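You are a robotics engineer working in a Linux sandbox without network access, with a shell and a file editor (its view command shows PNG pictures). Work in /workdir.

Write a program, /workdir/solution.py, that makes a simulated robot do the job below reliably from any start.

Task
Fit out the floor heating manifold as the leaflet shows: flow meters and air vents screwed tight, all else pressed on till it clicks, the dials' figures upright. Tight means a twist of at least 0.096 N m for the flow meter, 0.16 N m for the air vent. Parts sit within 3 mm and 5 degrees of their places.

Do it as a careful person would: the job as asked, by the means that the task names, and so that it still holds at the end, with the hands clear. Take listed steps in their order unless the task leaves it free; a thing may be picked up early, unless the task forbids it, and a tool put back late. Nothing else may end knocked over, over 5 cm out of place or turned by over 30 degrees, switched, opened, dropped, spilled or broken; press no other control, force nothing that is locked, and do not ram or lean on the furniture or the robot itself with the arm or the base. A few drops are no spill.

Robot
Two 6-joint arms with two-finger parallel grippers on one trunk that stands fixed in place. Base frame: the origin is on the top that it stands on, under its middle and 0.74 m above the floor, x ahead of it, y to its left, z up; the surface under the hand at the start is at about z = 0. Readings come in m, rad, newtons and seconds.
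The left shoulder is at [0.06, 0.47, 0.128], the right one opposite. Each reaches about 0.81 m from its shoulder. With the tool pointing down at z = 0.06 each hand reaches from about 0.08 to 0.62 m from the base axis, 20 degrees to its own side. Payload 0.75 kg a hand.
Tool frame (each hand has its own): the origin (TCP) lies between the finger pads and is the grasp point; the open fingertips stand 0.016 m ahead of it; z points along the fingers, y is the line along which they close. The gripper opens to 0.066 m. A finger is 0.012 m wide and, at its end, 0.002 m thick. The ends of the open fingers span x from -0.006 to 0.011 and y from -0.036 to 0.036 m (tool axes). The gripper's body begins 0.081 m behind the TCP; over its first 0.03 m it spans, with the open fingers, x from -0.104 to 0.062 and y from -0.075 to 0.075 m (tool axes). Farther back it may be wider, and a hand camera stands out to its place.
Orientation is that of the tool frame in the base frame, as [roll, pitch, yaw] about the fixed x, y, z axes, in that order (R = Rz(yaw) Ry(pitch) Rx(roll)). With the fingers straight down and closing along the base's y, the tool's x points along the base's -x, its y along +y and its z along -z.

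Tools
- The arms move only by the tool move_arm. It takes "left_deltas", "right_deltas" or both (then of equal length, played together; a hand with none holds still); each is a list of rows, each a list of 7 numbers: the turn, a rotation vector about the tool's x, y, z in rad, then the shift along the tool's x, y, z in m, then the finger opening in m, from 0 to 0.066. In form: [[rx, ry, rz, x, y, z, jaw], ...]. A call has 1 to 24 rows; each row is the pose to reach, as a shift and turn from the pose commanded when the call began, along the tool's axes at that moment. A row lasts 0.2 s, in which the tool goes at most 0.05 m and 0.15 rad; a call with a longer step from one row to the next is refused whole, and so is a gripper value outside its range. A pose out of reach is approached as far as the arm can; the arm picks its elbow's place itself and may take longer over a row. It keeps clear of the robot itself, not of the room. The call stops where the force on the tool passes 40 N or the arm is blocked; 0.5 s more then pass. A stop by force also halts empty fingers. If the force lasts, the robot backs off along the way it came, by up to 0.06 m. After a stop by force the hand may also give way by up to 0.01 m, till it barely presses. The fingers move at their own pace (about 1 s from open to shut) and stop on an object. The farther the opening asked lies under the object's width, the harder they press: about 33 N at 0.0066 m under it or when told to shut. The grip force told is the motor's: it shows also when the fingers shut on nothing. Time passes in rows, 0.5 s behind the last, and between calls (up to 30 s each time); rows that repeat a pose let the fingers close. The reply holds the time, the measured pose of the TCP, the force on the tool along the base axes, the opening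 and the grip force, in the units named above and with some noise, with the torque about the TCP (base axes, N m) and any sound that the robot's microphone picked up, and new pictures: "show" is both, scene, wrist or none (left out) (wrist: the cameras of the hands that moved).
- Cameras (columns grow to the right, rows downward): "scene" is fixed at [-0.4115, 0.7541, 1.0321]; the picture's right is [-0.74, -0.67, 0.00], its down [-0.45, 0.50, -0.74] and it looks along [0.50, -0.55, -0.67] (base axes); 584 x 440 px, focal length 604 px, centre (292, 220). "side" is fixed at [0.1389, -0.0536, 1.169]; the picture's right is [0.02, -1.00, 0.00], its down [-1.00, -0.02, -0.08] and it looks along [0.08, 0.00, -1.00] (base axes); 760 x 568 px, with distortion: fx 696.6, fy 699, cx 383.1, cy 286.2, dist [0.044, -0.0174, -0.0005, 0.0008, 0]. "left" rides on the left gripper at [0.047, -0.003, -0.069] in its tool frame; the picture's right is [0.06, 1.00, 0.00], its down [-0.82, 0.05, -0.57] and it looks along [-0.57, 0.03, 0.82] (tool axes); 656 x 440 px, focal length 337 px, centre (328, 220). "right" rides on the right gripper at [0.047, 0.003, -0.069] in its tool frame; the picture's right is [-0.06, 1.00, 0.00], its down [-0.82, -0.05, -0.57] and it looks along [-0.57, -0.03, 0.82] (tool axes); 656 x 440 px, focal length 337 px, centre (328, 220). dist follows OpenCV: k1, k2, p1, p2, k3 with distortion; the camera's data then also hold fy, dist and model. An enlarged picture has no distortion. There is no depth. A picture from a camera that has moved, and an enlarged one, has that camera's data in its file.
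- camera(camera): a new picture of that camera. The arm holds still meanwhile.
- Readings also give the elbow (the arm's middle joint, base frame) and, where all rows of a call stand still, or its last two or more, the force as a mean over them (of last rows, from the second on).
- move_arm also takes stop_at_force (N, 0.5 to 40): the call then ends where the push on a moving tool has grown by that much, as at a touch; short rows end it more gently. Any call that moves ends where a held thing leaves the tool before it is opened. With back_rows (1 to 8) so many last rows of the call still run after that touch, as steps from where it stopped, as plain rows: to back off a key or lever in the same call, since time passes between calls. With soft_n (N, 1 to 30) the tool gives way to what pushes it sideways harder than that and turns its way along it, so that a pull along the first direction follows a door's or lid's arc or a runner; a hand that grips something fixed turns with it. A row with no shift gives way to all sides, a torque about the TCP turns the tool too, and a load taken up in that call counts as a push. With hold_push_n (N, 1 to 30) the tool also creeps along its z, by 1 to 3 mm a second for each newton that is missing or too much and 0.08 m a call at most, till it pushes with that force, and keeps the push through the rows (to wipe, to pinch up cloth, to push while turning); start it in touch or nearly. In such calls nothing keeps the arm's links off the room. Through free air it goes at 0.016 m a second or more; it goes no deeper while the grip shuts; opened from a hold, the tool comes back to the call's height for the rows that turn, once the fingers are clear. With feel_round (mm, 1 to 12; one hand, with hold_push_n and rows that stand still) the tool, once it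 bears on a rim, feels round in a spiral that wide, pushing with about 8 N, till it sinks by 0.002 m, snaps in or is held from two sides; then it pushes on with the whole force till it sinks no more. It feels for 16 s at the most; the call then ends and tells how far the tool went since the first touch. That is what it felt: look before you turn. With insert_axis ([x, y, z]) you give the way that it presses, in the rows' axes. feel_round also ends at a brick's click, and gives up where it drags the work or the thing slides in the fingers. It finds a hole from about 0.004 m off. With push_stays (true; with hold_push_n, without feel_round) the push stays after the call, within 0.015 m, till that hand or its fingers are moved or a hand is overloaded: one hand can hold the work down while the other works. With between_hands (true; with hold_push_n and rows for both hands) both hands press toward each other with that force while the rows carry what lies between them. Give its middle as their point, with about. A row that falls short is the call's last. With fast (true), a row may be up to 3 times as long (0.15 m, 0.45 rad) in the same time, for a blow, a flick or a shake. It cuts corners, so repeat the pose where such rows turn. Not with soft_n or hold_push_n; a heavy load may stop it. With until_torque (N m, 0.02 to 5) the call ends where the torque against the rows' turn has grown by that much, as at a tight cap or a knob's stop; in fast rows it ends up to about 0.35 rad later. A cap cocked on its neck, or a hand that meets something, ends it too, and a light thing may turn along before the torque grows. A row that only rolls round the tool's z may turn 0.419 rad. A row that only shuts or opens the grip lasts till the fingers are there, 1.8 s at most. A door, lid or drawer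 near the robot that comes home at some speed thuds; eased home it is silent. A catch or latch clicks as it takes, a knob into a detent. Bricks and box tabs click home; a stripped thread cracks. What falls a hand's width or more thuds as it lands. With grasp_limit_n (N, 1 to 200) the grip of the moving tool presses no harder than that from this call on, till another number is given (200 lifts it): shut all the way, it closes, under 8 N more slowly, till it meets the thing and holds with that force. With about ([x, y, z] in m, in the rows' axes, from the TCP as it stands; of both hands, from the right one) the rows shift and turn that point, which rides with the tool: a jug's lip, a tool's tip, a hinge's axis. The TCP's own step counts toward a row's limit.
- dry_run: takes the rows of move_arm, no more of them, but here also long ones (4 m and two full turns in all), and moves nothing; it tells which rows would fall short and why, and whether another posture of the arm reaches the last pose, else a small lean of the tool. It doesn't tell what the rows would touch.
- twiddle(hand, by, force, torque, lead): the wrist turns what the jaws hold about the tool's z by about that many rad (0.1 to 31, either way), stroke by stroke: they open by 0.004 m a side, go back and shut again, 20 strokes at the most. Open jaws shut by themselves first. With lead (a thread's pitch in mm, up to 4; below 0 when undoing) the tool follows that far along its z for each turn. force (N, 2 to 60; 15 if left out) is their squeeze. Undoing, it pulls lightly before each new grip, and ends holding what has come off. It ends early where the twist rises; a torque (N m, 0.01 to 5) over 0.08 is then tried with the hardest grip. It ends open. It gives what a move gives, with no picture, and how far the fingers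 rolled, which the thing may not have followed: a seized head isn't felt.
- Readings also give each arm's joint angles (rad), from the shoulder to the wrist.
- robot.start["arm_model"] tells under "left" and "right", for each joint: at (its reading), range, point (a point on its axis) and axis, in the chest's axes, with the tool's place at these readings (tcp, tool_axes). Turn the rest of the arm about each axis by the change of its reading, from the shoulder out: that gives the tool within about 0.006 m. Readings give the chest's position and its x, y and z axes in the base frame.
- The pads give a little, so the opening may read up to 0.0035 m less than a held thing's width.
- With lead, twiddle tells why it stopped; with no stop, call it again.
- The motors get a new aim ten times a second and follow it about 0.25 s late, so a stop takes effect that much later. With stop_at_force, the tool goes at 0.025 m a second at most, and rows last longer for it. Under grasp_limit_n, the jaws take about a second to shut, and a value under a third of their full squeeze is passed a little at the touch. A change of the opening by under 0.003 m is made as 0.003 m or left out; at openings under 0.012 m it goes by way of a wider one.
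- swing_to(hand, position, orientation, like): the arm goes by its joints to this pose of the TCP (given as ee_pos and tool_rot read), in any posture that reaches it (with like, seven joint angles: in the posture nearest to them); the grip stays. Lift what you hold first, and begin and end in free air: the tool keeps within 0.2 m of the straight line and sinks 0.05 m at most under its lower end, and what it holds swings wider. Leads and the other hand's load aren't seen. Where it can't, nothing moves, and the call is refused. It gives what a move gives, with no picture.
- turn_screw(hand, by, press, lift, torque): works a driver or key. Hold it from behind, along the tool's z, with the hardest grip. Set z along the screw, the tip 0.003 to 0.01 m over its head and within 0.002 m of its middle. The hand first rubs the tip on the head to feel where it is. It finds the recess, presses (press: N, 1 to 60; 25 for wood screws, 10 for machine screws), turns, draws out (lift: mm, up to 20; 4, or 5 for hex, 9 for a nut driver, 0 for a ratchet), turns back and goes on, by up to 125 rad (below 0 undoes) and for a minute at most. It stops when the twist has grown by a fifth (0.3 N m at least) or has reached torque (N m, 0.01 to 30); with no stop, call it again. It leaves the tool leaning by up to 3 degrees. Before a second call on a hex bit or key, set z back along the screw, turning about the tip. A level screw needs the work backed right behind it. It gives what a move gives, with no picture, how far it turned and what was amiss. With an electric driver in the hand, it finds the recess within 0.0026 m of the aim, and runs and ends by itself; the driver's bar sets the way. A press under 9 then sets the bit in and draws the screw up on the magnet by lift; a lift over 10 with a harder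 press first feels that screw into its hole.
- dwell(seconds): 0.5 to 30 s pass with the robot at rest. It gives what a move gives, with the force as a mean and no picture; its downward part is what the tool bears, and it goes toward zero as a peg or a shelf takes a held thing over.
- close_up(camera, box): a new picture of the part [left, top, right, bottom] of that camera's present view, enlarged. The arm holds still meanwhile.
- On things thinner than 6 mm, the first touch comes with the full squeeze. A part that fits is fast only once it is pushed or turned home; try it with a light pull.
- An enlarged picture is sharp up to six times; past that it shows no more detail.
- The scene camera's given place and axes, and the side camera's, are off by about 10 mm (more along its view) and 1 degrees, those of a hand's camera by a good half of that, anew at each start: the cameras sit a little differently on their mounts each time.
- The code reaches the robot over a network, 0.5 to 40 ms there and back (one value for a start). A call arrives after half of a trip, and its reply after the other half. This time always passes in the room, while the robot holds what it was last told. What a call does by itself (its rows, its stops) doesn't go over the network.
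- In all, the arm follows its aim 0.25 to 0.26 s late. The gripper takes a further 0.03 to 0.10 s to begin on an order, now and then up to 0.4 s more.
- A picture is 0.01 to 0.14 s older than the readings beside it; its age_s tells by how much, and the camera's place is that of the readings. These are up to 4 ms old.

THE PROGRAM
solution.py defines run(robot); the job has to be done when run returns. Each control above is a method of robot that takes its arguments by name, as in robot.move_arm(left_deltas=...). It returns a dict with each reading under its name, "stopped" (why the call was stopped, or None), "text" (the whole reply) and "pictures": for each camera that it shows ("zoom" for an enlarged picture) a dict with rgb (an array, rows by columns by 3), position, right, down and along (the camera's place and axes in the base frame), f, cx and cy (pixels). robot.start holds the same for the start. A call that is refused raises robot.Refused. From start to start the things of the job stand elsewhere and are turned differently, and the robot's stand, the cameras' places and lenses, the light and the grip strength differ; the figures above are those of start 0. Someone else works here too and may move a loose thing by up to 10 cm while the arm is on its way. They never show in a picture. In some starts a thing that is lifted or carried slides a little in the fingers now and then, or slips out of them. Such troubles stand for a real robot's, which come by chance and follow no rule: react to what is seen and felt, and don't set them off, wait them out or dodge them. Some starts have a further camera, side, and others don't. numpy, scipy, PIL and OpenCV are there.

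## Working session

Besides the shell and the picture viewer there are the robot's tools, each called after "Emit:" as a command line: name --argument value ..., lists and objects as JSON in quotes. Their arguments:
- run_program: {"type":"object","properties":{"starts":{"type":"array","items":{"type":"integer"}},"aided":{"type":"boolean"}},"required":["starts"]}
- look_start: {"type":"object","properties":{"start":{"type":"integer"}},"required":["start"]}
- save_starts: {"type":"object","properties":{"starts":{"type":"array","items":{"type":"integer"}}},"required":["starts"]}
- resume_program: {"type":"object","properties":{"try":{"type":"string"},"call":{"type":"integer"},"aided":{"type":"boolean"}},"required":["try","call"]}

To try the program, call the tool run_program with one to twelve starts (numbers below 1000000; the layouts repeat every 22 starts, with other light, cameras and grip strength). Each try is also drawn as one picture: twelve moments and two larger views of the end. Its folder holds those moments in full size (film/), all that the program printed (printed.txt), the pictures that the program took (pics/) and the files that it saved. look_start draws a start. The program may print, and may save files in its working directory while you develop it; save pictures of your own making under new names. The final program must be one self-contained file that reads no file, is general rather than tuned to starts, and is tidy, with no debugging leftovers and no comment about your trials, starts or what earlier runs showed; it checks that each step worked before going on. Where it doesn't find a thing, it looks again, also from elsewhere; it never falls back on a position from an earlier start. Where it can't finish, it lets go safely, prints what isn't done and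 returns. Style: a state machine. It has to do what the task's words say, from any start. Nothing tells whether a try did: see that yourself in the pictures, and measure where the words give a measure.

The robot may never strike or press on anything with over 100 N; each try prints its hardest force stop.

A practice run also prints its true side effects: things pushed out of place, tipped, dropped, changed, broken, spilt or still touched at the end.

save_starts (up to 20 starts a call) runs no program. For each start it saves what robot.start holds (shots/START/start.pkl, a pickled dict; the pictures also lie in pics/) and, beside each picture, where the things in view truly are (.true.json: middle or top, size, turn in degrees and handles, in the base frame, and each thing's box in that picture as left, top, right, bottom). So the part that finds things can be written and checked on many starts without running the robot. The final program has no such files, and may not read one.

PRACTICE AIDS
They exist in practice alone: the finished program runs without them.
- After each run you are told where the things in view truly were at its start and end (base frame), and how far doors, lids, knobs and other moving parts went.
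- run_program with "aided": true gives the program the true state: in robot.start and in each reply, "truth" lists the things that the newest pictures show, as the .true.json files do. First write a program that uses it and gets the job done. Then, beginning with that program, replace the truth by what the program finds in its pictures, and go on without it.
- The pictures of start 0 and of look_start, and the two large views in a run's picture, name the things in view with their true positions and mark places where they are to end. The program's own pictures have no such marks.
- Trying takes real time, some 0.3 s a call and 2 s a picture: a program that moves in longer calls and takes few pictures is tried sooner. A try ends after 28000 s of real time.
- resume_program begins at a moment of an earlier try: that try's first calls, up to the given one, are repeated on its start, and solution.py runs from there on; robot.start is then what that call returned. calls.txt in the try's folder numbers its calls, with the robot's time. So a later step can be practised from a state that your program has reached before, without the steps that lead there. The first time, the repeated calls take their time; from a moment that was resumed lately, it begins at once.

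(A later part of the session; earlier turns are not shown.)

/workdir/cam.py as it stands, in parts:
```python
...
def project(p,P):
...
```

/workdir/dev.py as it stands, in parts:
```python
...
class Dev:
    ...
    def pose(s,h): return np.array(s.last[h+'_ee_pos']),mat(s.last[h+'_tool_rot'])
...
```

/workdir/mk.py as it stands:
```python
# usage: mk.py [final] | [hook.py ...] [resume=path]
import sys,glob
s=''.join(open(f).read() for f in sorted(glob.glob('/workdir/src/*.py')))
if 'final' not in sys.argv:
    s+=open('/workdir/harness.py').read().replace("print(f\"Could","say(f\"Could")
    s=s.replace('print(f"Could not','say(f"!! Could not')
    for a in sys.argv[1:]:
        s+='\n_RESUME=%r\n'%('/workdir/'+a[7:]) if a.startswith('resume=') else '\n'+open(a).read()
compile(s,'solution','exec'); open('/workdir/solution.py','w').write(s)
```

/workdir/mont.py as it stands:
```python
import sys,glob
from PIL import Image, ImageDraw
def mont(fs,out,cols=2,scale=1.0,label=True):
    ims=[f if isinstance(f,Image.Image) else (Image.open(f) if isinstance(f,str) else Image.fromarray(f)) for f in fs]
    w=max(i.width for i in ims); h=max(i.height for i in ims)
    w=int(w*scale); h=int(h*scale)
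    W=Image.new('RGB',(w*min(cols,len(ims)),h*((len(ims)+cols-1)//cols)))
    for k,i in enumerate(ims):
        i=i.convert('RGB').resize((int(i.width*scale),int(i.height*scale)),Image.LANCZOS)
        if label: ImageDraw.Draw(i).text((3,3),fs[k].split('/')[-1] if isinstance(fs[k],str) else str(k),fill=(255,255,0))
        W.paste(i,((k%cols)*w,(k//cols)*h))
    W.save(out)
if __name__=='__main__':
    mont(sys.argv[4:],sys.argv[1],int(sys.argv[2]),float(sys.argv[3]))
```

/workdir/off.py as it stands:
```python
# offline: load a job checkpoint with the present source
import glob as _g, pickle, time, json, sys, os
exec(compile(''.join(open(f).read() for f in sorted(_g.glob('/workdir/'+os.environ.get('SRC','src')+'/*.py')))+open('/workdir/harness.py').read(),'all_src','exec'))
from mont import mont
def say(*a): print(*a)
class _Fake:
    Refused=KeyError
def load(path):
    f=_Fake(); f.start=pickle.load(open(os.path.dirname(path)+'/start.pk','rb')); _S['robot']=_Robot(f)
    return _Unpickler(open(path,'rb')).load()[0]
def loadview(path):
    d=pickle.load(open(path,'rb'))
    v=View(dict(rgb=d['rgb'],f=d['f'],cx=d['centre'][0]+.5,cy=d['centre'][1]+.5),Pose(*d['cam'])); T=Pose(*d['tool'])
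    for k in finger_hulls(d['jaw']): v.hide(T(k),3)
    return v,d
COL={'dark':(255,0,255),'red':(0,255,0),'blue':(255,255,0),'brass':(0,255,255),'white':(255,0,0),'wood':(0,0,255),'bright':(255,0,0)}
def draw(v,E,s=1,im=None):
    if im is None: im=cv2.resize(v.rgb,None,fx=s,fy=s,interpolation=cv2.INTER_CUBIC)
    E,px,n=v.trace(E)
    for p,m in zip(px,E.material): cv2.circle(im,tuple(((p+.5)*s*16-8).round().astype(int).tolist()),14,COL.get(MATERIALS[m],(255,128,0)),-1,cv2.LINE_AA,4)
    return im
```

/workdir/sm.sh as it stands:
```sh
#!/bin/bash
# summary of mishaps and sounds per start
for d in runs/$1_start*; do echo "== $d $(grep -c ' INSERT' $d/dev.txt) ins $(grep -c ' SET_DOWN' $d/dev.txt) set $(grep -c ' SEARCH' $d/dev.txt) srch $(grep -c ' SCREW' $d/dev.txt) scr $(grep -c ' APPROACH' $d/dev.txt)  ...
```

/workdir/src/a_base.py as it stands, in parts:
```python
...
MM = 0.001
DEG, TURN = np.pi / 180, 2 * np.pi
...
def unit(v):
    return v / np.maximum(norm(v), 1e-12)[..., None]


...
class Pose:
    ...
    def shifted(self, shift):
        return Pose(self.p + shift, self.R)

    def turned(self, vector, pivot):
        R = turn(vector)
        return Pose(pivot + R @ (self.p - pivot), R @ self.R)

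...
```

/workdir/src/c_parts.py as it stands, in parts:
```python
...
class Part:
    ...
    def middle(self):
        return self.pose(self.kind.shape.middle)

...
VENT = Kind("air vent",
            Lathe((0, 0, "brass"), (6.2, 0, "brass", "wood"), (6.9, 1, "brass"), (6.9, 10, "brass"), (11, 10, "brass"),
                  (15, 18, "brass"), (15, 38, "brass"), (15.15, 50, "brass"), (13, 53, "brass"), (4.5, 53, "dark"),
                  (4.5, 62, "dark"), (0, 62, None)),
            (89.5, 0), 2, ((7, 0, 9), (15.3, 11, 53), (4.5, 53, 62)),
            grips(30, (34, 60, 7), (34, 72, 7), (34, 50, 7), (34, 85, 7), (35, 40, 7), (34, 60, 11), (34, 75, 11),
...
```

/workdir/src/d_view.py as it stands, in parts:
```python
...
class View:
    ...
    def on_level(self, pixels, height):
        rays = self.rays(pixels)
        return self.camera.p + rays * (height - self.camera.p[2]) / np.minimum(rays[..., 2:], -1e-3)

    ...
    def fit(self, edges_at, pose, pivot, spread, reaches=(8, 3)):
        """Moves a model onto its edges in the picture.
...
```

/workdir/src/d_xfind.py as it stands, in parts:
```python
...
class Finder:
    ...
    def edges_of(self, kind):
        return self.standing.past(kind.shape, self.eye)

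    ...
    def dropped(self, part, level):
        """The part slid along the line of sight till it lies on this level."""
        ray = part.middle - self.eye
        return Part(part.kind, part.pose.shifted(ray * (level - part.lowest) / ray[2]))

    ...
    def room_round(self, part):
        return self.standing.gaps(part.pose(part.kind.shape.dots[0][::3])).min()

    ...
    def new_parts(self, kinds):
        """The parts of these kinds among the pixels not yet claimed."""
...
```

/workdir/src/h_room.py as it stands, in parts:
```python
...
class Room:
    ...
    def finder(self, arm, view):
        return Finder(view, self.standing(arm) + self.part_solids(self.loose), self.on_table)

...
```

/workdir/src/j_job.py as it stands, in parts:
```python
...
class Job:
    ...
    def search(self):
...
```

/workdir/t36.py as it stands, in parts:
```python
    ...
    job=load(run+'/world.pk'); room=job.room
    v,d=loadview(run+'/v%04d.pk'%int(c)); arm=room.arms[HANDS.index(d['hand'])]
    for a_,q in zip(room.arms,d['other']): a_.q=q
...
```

Emit:
run_program --starts '[1003,1008]' --aided true

```text
start 1003: the program ran to its end; ended at 2334 s after 1746 calls; force stops 2, the hardest at 40 N; side effects: none; picture: runs/041_start1003/film.png
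truly, at the start (base frame, m): flow meter middle [0.209, -0.049, 0.011], turned 179.0 degrees; locking collar middle [0.51, -0.163, 0.008], turned -22.0 degrees; adapter ring middle [0.513, -0.23, 0.006], turned 49.0 degrees; valve actuator middle [0.349, -0.392, 0.026], turned 132.0 degrees; flow meter middle [0.441, 0.399, 0.011], turned 171.0 degrees; locking collar middle [0.178, -0.169, 0.008], turned -147.0 degrees; adapter ring middle [0.503, -0.48, 0.006], turned 118.0 degrees; valve actuator middle [0.492, -0.355, 0.026], turned -42.0 degrees; flow meter middle [0.534, 0.117, 0.011], turned 65.0 degrees; locking collar middle [0.196, 0.059, 0.008], turned 122.0 degrees; adapter ring middle [0.37, -0.255, 0.006], turned 44.0 degrees; valve actuator middle [0.42, -0.532, 0.026], turned 88.0 degrees; flow meter middle [0.532, 0.043, 0.011], turned 18.0 degrees; locking collar middle [0.561, -0.292, 0.008], turned 5.0 degrees; adapter ring middle [0.221, -0.248, 0.006], turned 72.0 degrees; valve actuator middle [0.196, -0.388, 0.026], turned 104.0 degrees
truly, at the end (base frame, m): flow meter middle [0.415, 0.055, 0.134], turned -86.0 degrees; locking collar middle [0.415, 0.005, 0.121], turned 85.0 degrees; adapter ring middle [0.315, 0.055, 0.104], turned 72.0 degrees; valve actuator middle [0.315, -0.045, 0.128], turned -179.0 degrees; flow meter middle [0.415, -0.095, 0.134], turned 135.0 degrees; locking collar middle [0.415, -0.095, 0.121], turned 83.0 degrees; adapter ring middle [0.315, -0.095, 0.104], turned 168.0 degrees; valve actuator middle [0.315, 0.055, 0.128], turned 16.0 degrees; flow meter middle [0.415, 0.005, 0.134], turned -155.0 degrees; locking collar middle [0.415, 0.055, 0.121], turned 153.0 degrees; adapter ring middle [0.315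, -0.045, 0.104], turned 74.0 degrees; valve actuator middle [0.315, -0.095, 0.128], turned 148.0 degrees; flow meter middle [0.415, -0.045, 0.134], turned -179.0 degrees; locking collar middle [0.415, -0.045, 0.121], turned 65.0 degrees; adapter ring middle [0.315, 0.005, 0.104], turned -78.0 degrees; valve actuator middle [0.315, 0.005, 0.128], turned 129.0 degrees
The manifold is fitted out.

start 1008: the program ran to its end; ended at 1582 s after 1264 calls; force stops 0; side effects: none; picture: runs/041_start1008/film.png
truly, at the start (base frame, m): flow meter middle [0.088, 0.029, 0.011], turned -123.0 degrees; locking collar middle [0.454, -0.599, 0.008], turned -166.0 degrees; adapter ring middle [0.264, -0.447, 0.006], turned 134.0 degrees; valve actuator middle [0.427, -0.335, 0.026], turned 49.0 degrees; flow meter middle [0.461, -0.065, 0.011], turned 17.0 degrees; locking collar middle [0.417, -0.449, 0.008], turned -37.0 degrees; adapter ring middle [0.182, -0.442, 0.006], turned -113.0 degrees; valve actuator middle [0.33, -0.594, 0.026], turned 176.0 degrees; flow meter middle [0.118, 0.129, 0.011], turned -70.0 degrees; locking collar middle [0.292, -0.373, 0.008], turned -90.0 degrees; adapter ring middle [0.038, -0.2, 0.006], turned 35.0 degrees; valve actuator middle [0.516, -0.441, 0.026], turned -43.0 degrees; flow meter middle [0.193, 0.096, 0.011], turned 110.0 degrees; locking collar middle [0.441, -0.154, 0.008], turned -176.0 degrees; adapter ring middle [0.334, -0.466, 0.006], turned 180.0 degrees; valve actuator middle [0.429, -0.218, 0.026], turned 135.0 degrees
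truly, at the end (base frame, m): flow meter middle [0.315, -0.095, 0.134], turned 74.0 degrees; locking collar middle [0.315, -0.145, 0.121], turned -87.0 degrees; adapter ring middle [0.215, -0.045, 0.104], turned -166.0 degrees; valve actuator middle [0.215, -0.095, 0.128], turned 99.0 degrees; flow meter middle [0.315, -0.045, 0.134], turned -85.0 degrees; locking collar middle [0.315, -0.195, 0.121], turned 13.0 degrees; adapter ring middle [0.215, -0.195, 0.104], turned -47.0 degrees; valve actuator middle [0.215, -0.045, 0.128], turned -92.0 degrees; flow meter middle [0.315, -0.145, 0.134], turned 44.0 degrees; locking collar middle [0.315, -0.045, 0.121], turned -49.0 degrees; adapter ring middle [0.215, -0.095, 0.104], turned 25.0 degrees; valve actuator middle [0.215, -0.195, 0.128], turned 17.0 degrees; flow meter middle [0.315, -0.195, 0.134], turned -25.0 degrees; locking collar middle [0.315, -0.095, 0.121], turned -166.0 degrees; adapter ring middle [0.215, -0.145, 0.104], turned -110.0 degrees; valve actuator middle [0.215, -0.145, 0.128], turned 174.0 degrees
The manifold is fitted out.
```

```bash
cd /workdir; python3 mk.py final; ./sm.sh 041 130 30; for d in runs/041*; do echo == $d; grep "BLIND\|seated\|SEARCH\|INSERT\|SET_DOWN\|FINISH" $d/dev.txt | awk '{ $2=""; print }' | sed 's/\[.* \([^ ]*\) *\] search.*/\1/' | awk '/locking collar/{f=1} f' | cut -c1-60 | tr '\n' ';'; echo; done
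```

```text
== runs/041_start1003 24 ins 5 set 30 srch 6 scr 42 appr 53 sinks 14 snaps 117 free
650 #440     seated flow meter 2 False 0.00 0 [0.  0.  0.  0.  0.  5.5] search 0.00
821 #548     seated flow meter 4 False 1.00 23 [ 0.1 -0.1  0.   0.2  0.   1. ] search 1.00
1098 #783 !! Could not put the part into its seat: stopped in row 7 (right hand): the force on the tool passed its limit at 40 N (
1113 #799     seated locking collar 3 False 0.00 0 [0. 0. 0. 0. 0. 0.] search 0.00
1221 #878 !! Could not bring the part over its seat: stopped in row 4 (left hand): the held thing left the tool; the commanded pos
1869 #1364       ! move_arm ['heard: thud', 'stopped in row 11 (right hand): the held thing left the tool; the commanded pose is n
1869 #1364 !! Could not bring the part over its seat: stopped in row 11 (right hand): the held thing left the tool; the commanded 
1975 #1458 !! Could not put the part into its seat: stopped in row 13 (right hand): the force on the tool passed its limit at 40 N
2002 #1485     seated valve actuator 3 False 0.00 0 [0. 0. 0. 0. 0. 0.] search 0.00
2230 #1661     seated red dial on the flow bar False 0.00 0 [0. 0. 0. 0. 0. 0.] search 0.00
== runs/041_start1008 20 ins 3 set 17 srch 6 scr 26 appr 28 sinks 14 snaps 90 free
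548 #406     seated flow meter 2 False 0.00 0 [0.  0.  0.  0.  0.  5.5] search 0.00
620 #456     seated flow meter 4 False 0.00 0 [0. 0. 0. 0. 0. 0.] search 0.00
838 #645     seated locking collar 3 False 0.00 0 [0. 0. 0. 0. 0. 0.] search 0.00
1283 #1002     seated adapter ring 2 False 0.74 122 [-0.9 -3.6 -0.  -0.3  0.2 -1.1] search 0.74
1456 #1156     seated valve actuator 3 False 0.91 185 [ 0.4  0.2 -0.   0.2  0.1  1. ] search 0.91
1530 #1221     seated red dial on the flow bar False 0.00 0 [0. 0. 0. 0. 0. 0.] search 0.00
== runs/041_start1003
845  INSERT locking collar 4;870  seated locking collar 4 True 0.84 99 0.2;889  INSERT locking collar 1;914  seated locking collar 1 True 0.70 101 -0.1;932  INSERT locking collar 3;958  seated locking collar 3 True 0.74 100 0.3;958  BLIND;962  seated locking collar 3 True 0.79 93 -1.4;962  BLIND;966  seated locking collar 3 True 0.78 102 ;966  BLIND;967  seated locking collar 3 True 0.79 101 -0.1;967  BLIND;985  INSERT locking collar 3;1046  INSERT locking collar 3;1055  INSERT locking collar 3;1100  SET_DOWN;1113  seated locking collar 3 False 0.00 0 0.;1118  seated locking collar 3 True 0.82 87 -1.7;1141  INSERT locking collar 2;1190  seated locking collar 2 True 0.79 69 0.5;1190  SEARCH;1194  SEARCH;1246  INSERT air vent on the return bar;1275  seated air vent on the return bar True 0.57 137 4.4;1348  seated air vent on the return bar True 0.65 142 -0.8;1348  SEARCH;1360  SEARCH;1370  SEARCH;1381  SEARCH;1392  SEARCH;1405  SEARCH;1416  SEARCH;1423  SEARCH;1430  SEARCH;1439  SEARCH;1448  SEARCH;1465  SEARCH;1479  SEARCH;1493  SEARCH;1500  SEARCH;1509  SEARCH;1530  SET_DOWN;1567  INSERT air vent on the flow bar;1595  seated air vent on the flow bar True 0.70 139 4.6;1595  BLIND;1598  seated air vent on the flow bar True 0.74 141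 5.7;1598  BLIND;1600  seated air vent on the flow bar True 0.86 81 2.8;1670  seated air vent on the flow bar True 0.62 141 -1.2;1691  INSERT adapter ring 2;1709  seated adapter ring 2 True 0.65 120 0.6;1709  BLIND;1713  seated adapter ring 2 True 0.83 120 ;1713  BLIND;1716  seated adapter ring 2 True 0.68 120 -0.6;1716  BLIND;1719  seated adapter ring 2 True 0.60 121 0.3;1719  BLIND;1738  INSERT adapter ring 3;1758  seated adapter ring 3 True 0.70 119 0.1;1778  INSERT adapter ring 4;1798  seated adapter ring 4 True 0.74 119 ;1817  INSERT adapter ring 1;1838  seated adapter ring 1 True 0.65 119 0.3;1838  SEARCH;1842  SEARCH;1846  SEARCH;1852  seated adapter ring 2 True 0.57 122 -0.2;1891  INSERT valve actuator 3;1905  seated valve actuator 3 True 0.81 261 -0.2;1905  BLIND;1908  seated valve actuator 3 True 0.73 263 -1.6;1908  BLIND;1911  seated valve actuator 3 True 0.52 261 -1.9;1911  BLIND;1913  seated valve actuator 3 True 0.71 261 -1.6;1913  BLIND;1934  INSERT valve actuator 4;1951  seated valve actuator 4 True 0.80 261 ;1970  INSERT valve actuator 3;1980  INSERT valve actuator 1;2000  seated valve actuator 1 True 0.80 276 0.8;2002  seated valve actuator 3 False 0.00 0 0.;2004  seated valve actuator 3 True 0.75 263 -1.8;2004  SEARCH;2025  SET_DOWN;2051  SEARCH;2068  SEARCH;2094  SET_DOWN;2136  INSERT valve actuator 2;2162  seated valve actuator 2 True 0.61 253 -0.6;2182  INSERT red dial on the flow bar;2208  seated red dial on the flow bar True 0.89 177 -1.4;2208  BLIND;2211  seated red dial on the flow bar True 0.88 177 -1.3;2211  BLIND;2214  seated red dial on the flow bar True 0.98 157 -2.5;2214  BLIND;2218  seated red dial on the flow bar True 0.88 177 -1.3;2218  BLIND;2218  SEARCH;2221  SEARCH;2224  SEARCH;2230  seated red dial on the flow bar False 0.00 0 0.;2233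  seated red dial on the flow bar True 0.83 177 -2.5;2260  INSERT blue dial on the return bar;2330  seated blue dial on the return bar True 0.84 179 0.9;2330  FINISH;2334  {'troute': 7, 'tfollow': 3, 'tlook': 31, 'tscan': 112,;
== runs/041_start1008
640  INSERT locking collar 1;675  seated locking collar 1 True 0.77 99 ;693  INSERT locking collar 2;718  seated locking collar 2 True 0.81 99 0.2;718  SEARCH;745  INSERT locking collar 3;766  seated locking collar 3 True 0.84 99 0.3;766  BLIND;769  seated locking collar 3 True 0.79 102 0.3;769  BLIND;773  seated locking collar 3 True 0.81 94 0.1;773  BLIND;774  seated locking collar 3 True 0.81 95 ;774  BLIND;774  SEARCH;794  INSERT locking collar 4;818  seated locking collar 4 True 0.79 100 -0.6;818  SEARCH;820  SEARCH;826  SEARCH;838  seated locking collar 3 False 0.00 0 0.;842  seated locking collar 3 True 0.86 90 -1.4;869  INSERT air vent on the return bar;898  seated air vent on the return bar True 0.80 131 1.8;963  seated air vent on the return bar True 0.75 141 0.9;983  SET_DOWN;1030  INSERT air vent on the flow bar;1052  seated air vent on the flow bar True 0.77 136 4.4;1052  BLIND;1055  seated air vent on the flow bar True 0.71 146 4.5;1055  BLIND;1058  seated air vent on the flow bar True 0.77 141 ;1116  seated air vent on the flow bar True 0.68 141 -1.6;1134  INSERT adapter ring 1;1152  seated adapter ring 1 True 0.73 121 0.1;1169  INSERT adapter ring 2;1183  seated adapter ring 2 True 0.64 122 0.4;1183  BLIND;1187  seated adapter ring 2 True 0.78 121 -0.5;1187  BLIND;1189  seated adapter ring 2 True 0.83 122 -0.5;1189  BLIND;1192  seated adapter ring 2 True 0.64 119 ;1192  BLIND;1213  INSERT adapter ring 3;1230  seated adapter ring 3 True 0.70 122 0.1;1254  INSERT adapter ring 4;1270  seated adapter ring 4 True 0.69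 108 -1.9;1270  SEARCH;1273  SEARCH;1276  SEARCH;1283  seated adapter ring 2 False 0.74 122 -1.1;1286  seated adapter ring 2 True 0.83 122 ;1306  INSERT valve actuator 1;1326  seated valve actuator 1 True 0.75 261 0.4;1345  INSERT valve actuator 2;1361  seated valve actuator 2 True 0.87 261 ;1381  INSERT valve actuator 3;1398  seated valve actuator 3 True 0.84 259 -0.9;1398  BLIND;1401  seated valve actuator 3 True 0.95 133 -4.1;1401  BLIND;1403  seated valve actuator 3 True 0.85 286 1.3;1403  BLIND;1406  seated valve actuator 3 True 0.79 273 2.1;1406  BLIND;1428  INSERT valve actuator 4;1441  seated valve actuator 4 True 0.84 261 -0.5;1441  SEARCH;1445  SEARCH;1450  SEARCH;1456  seated valve actuator 3 False 0.91 185 ;1459  seated valve actuator 3 True 0.81 218 0.5;1482  INSERT red dial on the flow bar;1510  seated red dial on the flow bar True 0.83 177 -1.1;1510  BLIND;1512  seated red dial on the flow bar True 0.99 157 -2.5;1512  BLIND;1515  seated red dial on the flow bar True 0.85 177 -0.5;1515  BLIND;1518  seated red dial on the flow bar True 0.90 177 -1.4;1518  BLIND;1518  SEARCH;1521  SEARCH;1524  SEARCH;1530  seated red dial on the flow bar False 0.00 0 0.;1532  seated red dial on the flow bar True 0.91 177 -2.2;1555  INSERT blue dial on the return bar;1577  seated blue dial on the return bar True 0.90 177 -1.5;1577  FINISH;1582  {'troute': 6, 'tfollow': 3, 'tlook': 26, 'tscan': 67, ;
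```

```bash
cd /workdir; d=runs/041_start1003; awk '$1>=1190 && $1<=1535' $d/dev.txt | grep -v "turn \|sink off\|press \|strokes" | cut -c1-210 | grep -v "^[0-9]* #[0-9]* PLAN\|pick None" | head -110
```

```text
1190 #858     look l 0.81 372 [-0.  -0.  -0.   0.  -0.   0.3]
1190 #858     seated locking collar 2 True 0.79 69 [ 0.7  0.9  0.  -0.5  0.   0.5] search 0.79
1190 #858 SEARCH 
1194 #861     look l 0.79 1059 [ 0.   0.1  0.1  0.3 -0.   0.2]
1194 #861     scan missing [0, 2, 0, 0, 1, 0, 0] interest 561 + [] - ['locking collar [-235.   24.    8.] tilt 0 d0.8']
1194 #861 SEARCH 
1200 #864     look l free
1200 #864     scan missing [0, 1, 0, 0, 1, 0, 0] interest 459 + ['air vent [-171.  356.   15.] tilt 90 d5.5'] - []
1200 #864   pick ('left', 'air vent [-171.  356.   15.] tilt 90 d5.5', 'lean 75 w30 ', 'spin 160', 'score 1.2')
1200 #864 APPROACH 
1208 #867     look l 0.99 213 [-0.1  0.1 -0.2 -1.4 -2.4 -0.2]
1208 #867     scan missing [0, 1, 0, 0, 1, 0, 0] interest 455 + [] - []
1208 #867 GRASP 
1213 #870     look l 0.98 202 [-0.  -0.  -0.  -0.2 -0.6 -0. ]
1217 #873       line z 25.6 [ 0.7 -2.7  1.9] F [ 0.2 -0.2  1.9]
1220 #877     look l 0.99 159 [-0.   0.1  0.  -0.1 -0.  -0.3]
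1220 #877     held True 0.65/0.68/0.69 125 slid [-3.5  1.1  0.7  0.6  0.7  0.1] mid [ 1.7  0.1 13.5] lean 74.9 -0.2 jaw 28.9
1220 #877 CARRY 
1221 #878       ! move_arm ['stopped in row 4 (left hand): the held thing left the tool; the commanded pose is now the measured one']
1221 #878 !! Could not bring the part over its seat: stopped in row 4 (left hand): the held thing left the tool; the commanded pose is now the measured one.
1221 #878 RECOVER 
1225 #882     look l 0.85 546 [-0.1  0.  -0.  -0.1  0.2  0.5]
1225 #882     scan missing [0, 1, 0, 0, 1, 0, 0] interest 682 + ['air vent [-137.  302.   15.] tilt 90 d2.9'] - ['air vent [-172.  357.   15.] tilt 90 d0.8']
1225 #882   pick ('left', 'air vent [-137.  302.   15.] tilt 90 d2.9', 'lean -60 w30 ', 'spin 0', 'score 5.3')
1225 #882 APPROACH 
1230 #886     look l free
1230 #886     scan missing [0, 1, 0, 0, 1, 0, 0] interest 643 + [] - []
1230 #886 GRASP 
1234 #889     look l free
1236 #891       line z 20.2 [ 0.1 -0.8  0.6] F [-1.2 -1.2  2.1]
1240 #895     look l free
1240 #895     held True 0.78/0.75/0.75 115 slid [-0.1  0.1 -0.   0.  -0.  -0. ] mid [ 3.7 -0.   8.7] lean -59.9 -0.3 jaw 28.9
1240 #895 CARRY 
1246 #898     look l 0.70 189 [-0.   0.  -0.1 -0.4 -0.7  1.3]
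1246 #898     held True 0.66/0.67/0.67 116 slid [-0.3 -0.5  0.   0.3 -0.2 -0. ] mid [3.7 0.1 8.7] lean -59.8 -0.2 jaw 28.9
1248 #901     look l 0.68 187 [-0.   0.  -0.  -0.1  0.1  0.3]
1248 #901     held True 0.69/0.69/0.69 115 slid [-0.4 -0.7  0.   0.4 -0.2 -0.1] mid [3.7 0.1 8.7] lean -59.7 -0.2 jaw 28.9
1270 #916     look l free
1270 #916     held True 0.52/0.53/0.53 117 slid [-1.2 -1.1 -0.   0.9 -1.1  0.1] mid [3.4 0.2 8.8] lean -59.9 -0.2 jaw 28.9
1270 #916 RELEASE 
1275 #919 CHECK 
1275 #921     look l 0.60 284 [-0.  -0.   0.   0.3 -0.1  0.5]
1285 #925     look r 0.87 130 [ 0.  -0.   0.1 -0.   0.  -0.1]
1348 #968 CHECK 
1348 #970     look r 0.80 733 [ 0.   0.   0.  -0.1 -0.1  0.2]
1348 #970 SEARCH 
1354 #974     look l 0.92 455 [-0.   0.1 -0.  -0.1  0.  -0.3]
1354 #974     scan missing [0, 0, 0, 0, 1, 0, 0] interest 431 + ['air vent [-205.  399.   15.] tilt 90 d6.3'] - ['air vent [-138.  300.   15.] tilt 90 d0.7']
1354 #974   pick ('left', 'air vent [-205.  399.   15.] tilt 90 d6.3', 'lean -100 w14 relay', 'spin 20', 'score 2.8')
1354 #974 APPROACH 
1360 #977     look l free
1360 #977     scan missing [0, 1, 0, 0, 1, 0, 0] interest 694 + [] - ['air vent [-205.  399.   15.] tilt 90 d6.3']
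1360 #977 SEARCH 
1365 #980     look l 1.00 179 [ 0.1  0.1  0.  -0.4  0.3 -0.4]
1365 #980     scan missing [0, 0, 0, 0, 1, 0, 0] interest 439 + ['air vent [-204.  397.   15.] tilt 90 d5.4'] - []
1365 #980   pick ('left', 'air vent [-204.  397.   15.] tilt 90 d5.4', 'lean -60 w30 relay', 'spin 0', 'score 6.0')
1365 #980 APPROACH 
1370 #983     look l free
1370 #983     scan missing [0, 1, 0, 0, 1, 0, 0] interest 651 + [] - ['air vent [-204.  397.   15.] tilt 90 d5.4']
1370 #983 SEARCH 
1375 #986     look l 0.98 269 [-0.   0.1 -0.  -0.3 -0.1 -0.2]
1375 #986     scan missing [0, 0, 0, 0, 1, 0, 0] interest 418 + ['air vent [-204.  396.   15.] tilt 90 d5.5'] - []
1375 #986   pick ('left', 'air vent [-204.  396.   15.] tilt 90 d5.5', 'lean -60 w30 relay', 'spin 0', 'score 4.5')
1375 #986 APPROACH 
1381 #989     look l free
1381 #989     scan missing [0, 1, 0, 0, 1, 0, 0] interest 645 + [] - ['air vent [-204.  396.   15.] tilt 90 d5.5']
1381 #989 SEARCH 
1386 #992     look l 0.98 264 [ 0.   0.1 -0.  -0.1  0.  -0.3]
1386 #992     scan missing [0, 0, 0, 0, 1, 0, 0] interest 418 + ['air vent [-204.  396.   15.] tilt 90 d5.5'] - []
1386 #992   pick ('left', 'air vent [-204.  396.   15.] tilt 90 d5.5', 'lean -60 w30 relay', 'spin 0', 'score 2.9')
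1386 #992 APPROACH 
1392 #995     look l free
1392 #995     scan missing [0, 1, 0, 0, 1, 0, 0] interest 652 + [] - ['air vent [-204.  396.   15.] tilt 90 d5.5']
1392 #995 SEARCH 
1397 #998     look l 0.97 260 [-0.   0.1 -0.  -0.1 -0.1 -0.2]
1397 #998     scan missing [0, 0, 0, 0, 1, 0, 0] interest 418 + ['air vent [-204.  396.   15.] tilt 90 d5.4'] - []
1397 #998   pick ('left', 'air vent [-204.  396.   15.] tilt 90 d5.4', 'lean 60 w30 relay', 'spin 170', 'score 4.2')
1397 #998 APPROACH 
1405 #1001     look l free
1405 #1001     scan missing [0, 1, 0, 0, 1, 0, 0] interest 654 + [] - ['air vent [-204.  396.   15.] tilt 90 d5.4']
1405 #1001 SEARCH 
1409 #1004     look l free
1409 #1004     scan missing [0, 0, 0, 0, 1, 0, 0] interest 425 + ['air vent [-206.  404.   15.] tilt 90 d6.2'] - []
1409 #1004   pick ('left', 'air vent [-206.  404.   15.] tilt 90 d6.2', 'lean -100 w14 relay', 'spin 10', 'score 2.7')
1409 #1004 APPROACH 
1416 #1007     look l free
1416 #1007     scan missing [0, 1, 0, 0, 1, 0, 0] interest 653 + [] - ['air vent [-206.  404.   15.] tilt 90 d6.2']
1416 #1007 SEARCH 
1423 #1010     look l 0.84 774 [-0.1  0.1  0.2 -0.4  0.6 -0. ]
1423 #1010     scan missing [0, 1, 0, 0, 1, 0, 0] interest 414 + [] - []
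1423 #1010 SEARCH 
1430 #1013     look l 0.73 1173 [ 0.2  0.1 -0.1  0.3  0.5 -0.2]
1430 #1013     scan missing [0, 1, 0, 0, 1, 0, 0] interest 358 + [] - []
1430 #1013 SEARCH 
1439 #1017     look r free
1439 #1017     scan missing [0, 1, 0, 0, 0, 0, 0] interest 267 + ['valve actuator [-169. -368.   26.] tilt 0 d6.1'] - []
1439 #1017 SEARCH 
1448 #1021     look l free
1448 #1021     scan missing [0, 1, 0, 0, 0, 0, 0] interest 219 + [] - []
1448 #1021 SEARCH 
1453 #1024     look l 0.96 101 [-0.1 -0.1 -0.1  0.2 -0.6  0.4]
1453 #1024     scan missing [0, 0, 0, 0, 0, 0, 0] interest 180 + ['air vent [-196.  402.   15.] tilt 90 d6.4'] - []
1453 #1024   pick ('left', 'air vent [-196.  402.   15.] tilt 90 d6.4', 'lean -80 w9 relay', 'spin 0', 'score 5.9')
1453 #1024 APPROACH 
1460 #1027     look l free
1460 #1027     scan missing [0, 0, 0, 0, 0, 0, 0] interest 180 + [] - []
1460 #1027 GRASP 
1463 #1030     look l free
1465 #1031 SEARCH 
1468 #1034     look l 0.97 265 [ 0.   0.1  0.   0.1  0.  -0.1]
```

```bash
cd /workdir; d=runs/041_start1003; awk '$1>=1463 && $1<=1545' $d/dev.txt | grep -v "turn \|sink off\|press \|strokes" | cut -c1-210 | grep -v "^[0-9]* #[0-9]* PLAN\|pick None" | head -50; python3 mont.py v/a.png 3 0.8 $d/o0864_scan.jpg $d/o0974_scan.jpg $d/o0977_scan.jpg $d/o0980_scan.jpg $d/o0983_scan.jpg $d/o0989_scan.jpg $d/o1001_scan.jpg $d/o1024_scan.jpg $d/o1027_scan.jpg
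```

```text
1463 #1030     look l free
1465 #1031 SEARCH 
1468 #1034     look l 0.97 265 [ 0.   0.1  0.   0.1  0.  -0.1]
1468 #1034     scan missing [0, 0, 0, 0, 0, 0, 0] interest 219 + ['air vent [-200.  400.   15.] tilt 90 d5.5'] - ['air vent [-196.  402.   15.] tilt 90 d6.4']
1468 #1034   pick ('left', 'air vent [-200.  400.   15.] tilt 90 d5.5', 'lean 40 w30 relay', 'spin 180', 'score 2.5')
1468 #1034 APPROACH 
1475 #1037     look l free
1475 #1037     scan missing [0, 0, 0, 0, 0, 0, 0] interest 219 + [] - []
1475 #1037 GRASP 
1477 #1040     look l free
1479 #1041 SEARCH 
1482 #1044     look l free
1482 #1044     scan missing [0, 0, 0, 0, 0, 0, 0] interest 232 + ['air vent [-201.  408.   15.] tilt 90 d6.2'] - ['air vent [-200.  400.   15.] tilt 90 d5.5']
1482 #1044   pick ('left', 'air vent [-201.  408.   15.] tilt 90 d6.2', 'lean 100 w14 relay', 'spin 190', 'score 4.5')
1482 #1044 APPROACH 
1489 #1047     look l free
1489 #1047     scan missing [0, 0, 0, 0, 0, 0, 0] interest 221 + [] - []
1489 #1047 GRASP 
1492 #1050     look l free
1493 #1051 SEARCH 
1496 #1054     look l 0.94 329 [-0.   0.1  0.  -0.   0.  -0.1]
1496 #1054     scan missing [0, 0, 0, 0, 0, 0, 0] interest 212 + ['air vent [-199.  400.   15.] tilt 90 d5.5'] - ['air vent [-201.  408.   15.] tilt 90 d6.2']
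1496 #1054   pick ('left', 'air vent [-199.  400.   15.] tilt 90 d5.5', 'lean -75 w30 relay', 'spin 340', 'score 3.1')
1496 #1054 APPROACH 
1500 #1057     look l free
1500 #1057     scan missing [0, 1, 0, 0, 0, 0, 0] interest 429 + [] - ['air vent [-199.  400.   15.] tilt 90 d5.5']
1500 #1057 SEARCH 
1504 #1060     look l 0.96 303 [-0.   0.1  0.  -0.   0.  -0.2]
1504 #1060     scan missing [0, 0, 0, 0, 0, 0, 0] interest 214 + ['air vent [-200.  401.   15.] tilt 90 d5.5'] - []
1504 #1060   pick ('left', 'air vent [-200.  401.   15.] tilt 90 d5.5', 'lean -75 w30 relay', 'spin 340', 'score 1.6')
1504 #1060 APPROACH 
1509 #1063     look l free
1509 #1063     scan missing [0, 1, 0, 0, 0, 0, 0] interest 435 + [] - ['air vent [-200.  401.   15.] tilt 90 d5.5']
1509 #1063 SEARCH 
1513 #1066     look l 0.93 333 [-0.   0.1 -0.  -0.1  0.1 -0.1]
1513 #1066     scan missing [0, 0, 0, 0, 0, 0, 0] interest 218 + ['air vent [-199.  403.   15.] tilt 90 d5.6'] - []
1513 #1066   pick ('left', 'air vent [-199.  403.   15.] tilt 90 d5.6', 'lean -80 w9 relay', 'spin 20', 'score 3.0')
1513 #1066 APPROACH 
1518 #1069     look l free
1518 #1069     scan missing [0, 0, 0, 0, 0, 0, 0] interest 216 + [] - []
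1518 #1069 GRASP 
1521 #1072     look l free
1527 #1077       line z 26.2 [-0.  -0.4  0.3] F [-1.  -0.1  2.3]
1530 #1081     look l free
1530 #1081     held True 0.64/0.77/0.93 64 slid [-0.   0.1 -0.   0.  -0.   0. ] mid [30.3  0.7 24.3] lean -73.2 0.7 jaw 7.5
1530 #1081 SET_DOWN 
1536 #1084     look l free
1536 #1084     held True 0.77/0.92/0.92 63 slid [ 0.1 -0.1 -0.1 -0.   0.  -0.1] mid [30.8  0.5 23.2] lean -70.2 -0.1 jaw 7.5
1539 #1086       line z 26.4 [-0.7 -0.7  0.4] F [1.2 1.  3.5]
1543 #1091     look l free
```

View /workdir/v/a.png

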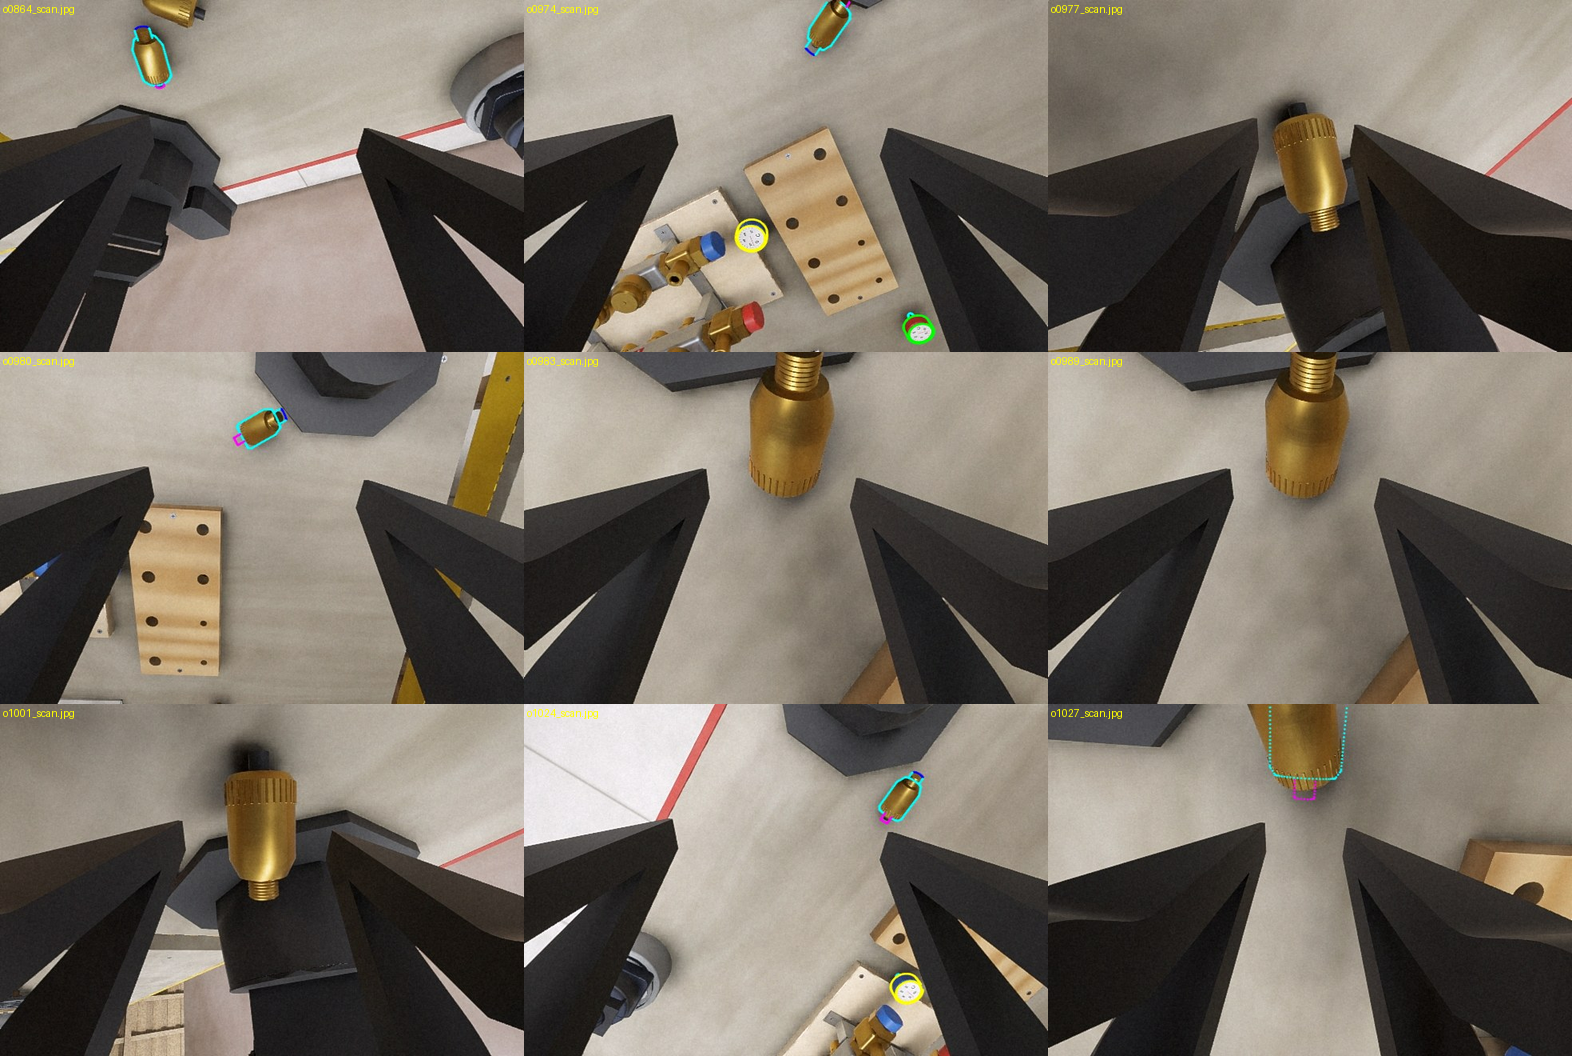

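```bash
cd /workdir; sed -n 40,94p src/c_bench.py; cat > t_prop.py <<'E'
exec(open('off.py').read())
def say(*a): pass
d='runs/041_start1003'; js=sorted(_g.glob(d+'/j*.pk'))
for n in (974,977,980,983,989,1001,1024,1030,1040,1050,1057):
    job=load([f for f in js if int(f[-7:-3])<n][-1]); v,dd=loadview(d+'/v%04d.pk'%n); room=job.room; arm=room.arms[0]
    F=room.finder(arm,v); old=[p for p in room.loose if p.kind is VENT and p.middle[1]>0.37]
    flat=old[0] if old else next(iter(F.new_parts([VENT])),None)
    if flat is None: print(n,'none'); continue
    tipping=unit(np.cross(Z,flat.pose.axis)); out=[]
    for a in (0,10,20,30,40,-10,-20):
        p=F.dropped(Part(VENT,flat.pose.turned(a*DEG*tipping,flat.middle)),0); best=None
        for pts,px in [(None,None)]+v.search(F.edges_of(VENT)(p.pose),60,keep=2):
            q=p if pts is None else Part(VENT,p.pose.shifted(v.on_level(px.mean(0),p.middle[2])-v.on_level(v.project(pts).mean(0),p.middle[2])))
            sp=np.c_[np.diag([0.02,0.02,0.12,4*MM,4*MM,1.5*MM]),np.r_[0.1*tipping*(a!=0),0,0,0]]
            f=v.fit(F.edges_of(VENT),q.pose,q.middle,sp,(6,6,3))
            if not best or f.share>best.share: best=f
        r=F.dropped(Part(VENT,best.pose),0); out.append('%d:%.2f t%.0f g%.0f'%(a,best.share,r.tilt/DEG,F.room_round(r)*1e3))
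    print(n,'gap flat %.1f'%(F.room_round(flat)*1e3),out)
E
python3 t_prop.py
```

```text
    return shapes


def bench_solids():
    boxes = [(-BOARD_HALF[0], BOARD_HALF[0], -BOARD_HALF[1], BOARD_HALF[1], -20, BOARD_TOP),
             (*BLOCK_X, *BLOCK_Y, -20, BLOCK_TOP),
             *((-84, 84, y - 10, y + 10, 0, BOARD_TOP + 2) for y in (-100, 100))]
    posts = [post for y in CIRCUITS_Y for post in ((FLOW_X, y, 17, 101, PORT_TOP - 1),
                                                   (RETURN_X, y, 18.7, 86, VALVE_SHOULDER),
                                                   (RETURN_X, y, 14.8, VALVE_SHOULDER, VALVE_TOP - 1))]
    for x, level, _ in BARS:
        boxes += [(x - 15.5, x + 15.5, -112, 112, level - 16, level + 15.5),
                  (x - 17, x + 17, 112, 169, level - 18, level + 17),
                  (x - 12, x + 12, 169, 180.5, level - 12, level + 12),
                  (x - 16, x + 16, -161, -112, level - 17, level + 16),
                  (x - 11, x + 11, -86, 86, level - 40, level - 16)]
        boxes += [(x - 12, x + 12, y - 8, y + 8, 0, level - 16) for y in (-100, 100)]
        posts += [(x, POCKET_Y, 8.6, level, level + POCKET_RISE - 1), (x, VENT_Y, 13.2, level, level + VENT_RISE - 1)]
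    return [box(*sizes) for sizes in boxes] + [post(*sizes) for sizes in posts]


BENCH_SHAPES, BENCH_SOLIDS = bench_shapes(), bench_solids()
BENCH = Solids(BENCH_SOLIDS)
BENCH_CAPS = [place(shape.hull) for shape, place in BENCH_SHAPES if shape.skin[0] in ("red", "blue")]


def bench_edges(eye):
    """The edges of manifold, board and block that face an eye."""
    pieces = [shape.edges(place, eye) for shape, place in BENCH_SHAPES]
    pieces.append(rectangle_edges(BOARD_TOP * MM * Z, BOARD_HALF[0] * MM * X, BOARD_HALF[1] * MM * Y, "bright", 8 * MM))
    block = rectangle_edges(np.array([np.mean(BLOCK_X), np.mean(BLOCK_Y), BLOCK_TOP]) * MM,
                            np.ptp(BLOCK_X) / 2 * MM * X, np.ptp(BLOCK_Y) / 2 * MM * Y, "wood", 8 * MM)
    pieces.append(block[((eye - block.point) * block.out).sum(1) < 0])
    for x, level, colour in BARS:
        if eye[0] < (x - 36) * MM:
            label = np.array([x - 16.3, 0, level]) * MM
            pieces.append(rectangle_edges(label, 25 * MM * Y, 6.2 * MM * Z, colour, 3 * MM))
    return Edges.join(pieces)


# The leaflet is an A3 sheet that leans back. Its frame has its origin under the middle of its lower edge.
LEAFLET_HALF = np.array([210, 148.5]) * MM
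LEAFLET_SHEET = Pose(R=turn(30 * DEG * Y)) @ Pose(LEAFLET_HALF[1] * Z)
LEAFLET_SOLIDS = placed([box(-4, 10, -215, 215, -152, 153)], LEAFLET_SHEET) + [box(30, 150, -215, 215, 0, 50)]
LEAFLET_BORDER = rectangle_edges(np.zeros(3), LEAFLET_HALF[0] * Y, LEAFLET_HALF[1] * Z, "bright",
                                 16 * MM).placed(LEAFLET_SHEET)

# In the robot's frame: the wall, the mast and the feet of the arms.
ROOM_SOLIDS = [box(755, 900, -1500, 1500, 0, 1000), post(0, 0, 50, 0, 70), post(0, 0, 42, 70, 110),
               *placed([post(0, 0, 36, 0, 700)], Pose(0.095 * Z, turn(-18 * DEG * Y))),
               *(solid for y in (-470, 470) for solid in (post(60, y, 105, 0, 22), post(60, y, 62, 0, 180),
                                                          box(-160, 0, y - 60, y + 60, 0, 110)))]
# The robot lets no hand into these zones round the feet of its arms, going by the joints' readings.
KEEP_OUT = Solids([post(x, foot + y, 71, -40, 84) for foot in (-470, 470)
                   for x, y in ((99, 26), (99, 0), (99, -26), (72, 26), (72, -26), (45, 39), (45, -39))])
974 gap flat 1.2 ['0:0.68 t89 g1', '10:0.69 t104 g2', '20:0.72 t111 g4', '30:0.73 t117 g5', '40:0.71 t135 g-10', '-10:0.63 t80 g3', '-20:0.61 t65 g6']
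977 gap flat 1.3 ['0:0.35 t89 g3', '10:0.40 t88 g-10', '20:0.32 t110 g2', '30:0.38 t121 g20', '40:0.39 t127 g23', '-10:0.36 t82 g5', '-20:0.56 t65 g1']
980 gap flat 1.3 ['0:0.53 t89 g1', '10:0.58 t108 g1', '20:0.62 t119 g7', '30:0.91 t140 g14', '40:0.92 t141 g14', '-10:0.52 t71 g-2', '-20:0.58 t62 g-1']
983 gap flat 1.3 ['0:0.44 t89 g-4', '10:0.47 t104 g0', '20:0.66 t124 g8', '30:0.74 t134 g12', '40:0.88 t138 g14', '-10:0.47 t82 g-4', '-20:0.45 t75 g-3']
989 gap flat 1.5 ['0:0.45 t90 g-4', '10:0.38 t102 g-0', '20:0.63 t123 g8', '30:0.73 t134 g12', '40:0.87 t138 g14', '-10:0.44 t81 g-4', '-20:0.43 t78 g-4']
1001 gap flat 2.0 ['0:0.42 t90 g3', '10:0.43 t105 g5', '20:0.37 t115 g-1', '30:0.67 t126 g7', '40:0.71 t127 g8', '-10:0.46 t83 g2', '-20:0.41 t80 g3']
1024 gap flat 12.7 ['0:0.80 t89 g13', '10:0.80 t94 g12', '20:0.82 t117 g13', '30:0.93 t127 g14', '40:0.94 t129 g14', '-10:0.79 t78 g14', '-20:0.80 t76 g14']
1030 gap flat 12.6 ['0:0.35 t90 g10', '10:0.41 t106 g12', '20:0.39 t111 g13', '30:0.38 t119 g14', '40:0.49 t129 g15', '-10:0.29 t74 g11', '-20:0.36 t64 g11']
1040 gap flat 4.7 ['0:0.42 t90 g4', '10:0.37 t105 g18', '20:0.24 t114 g31', '30:0.27 t119 g21', '40:0.33 t132 g38', '-10:0.32 t78 g26', '-20:0.23 t71 g14']
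1050 gap flat 2.6 ['0:0.36 t90 g2', '10:0.44 t100 g1', '20:0.43 t112 g2', '30:0.40 t122 g-3', '40:0.37 t127 g-3', '-10:0.49 t79 g9', '-20:0.48 t71 g9']
1057 gap flat 4.8 ['0:0.30 t90 g3', '10:0.64 t112 g8', '20:0.90 t122 g12', '30:0.92 t123 g12', '40:0.92 t124 g12', '-10:0.30 t85 g3', '-20:0.26 t63 g5']
```

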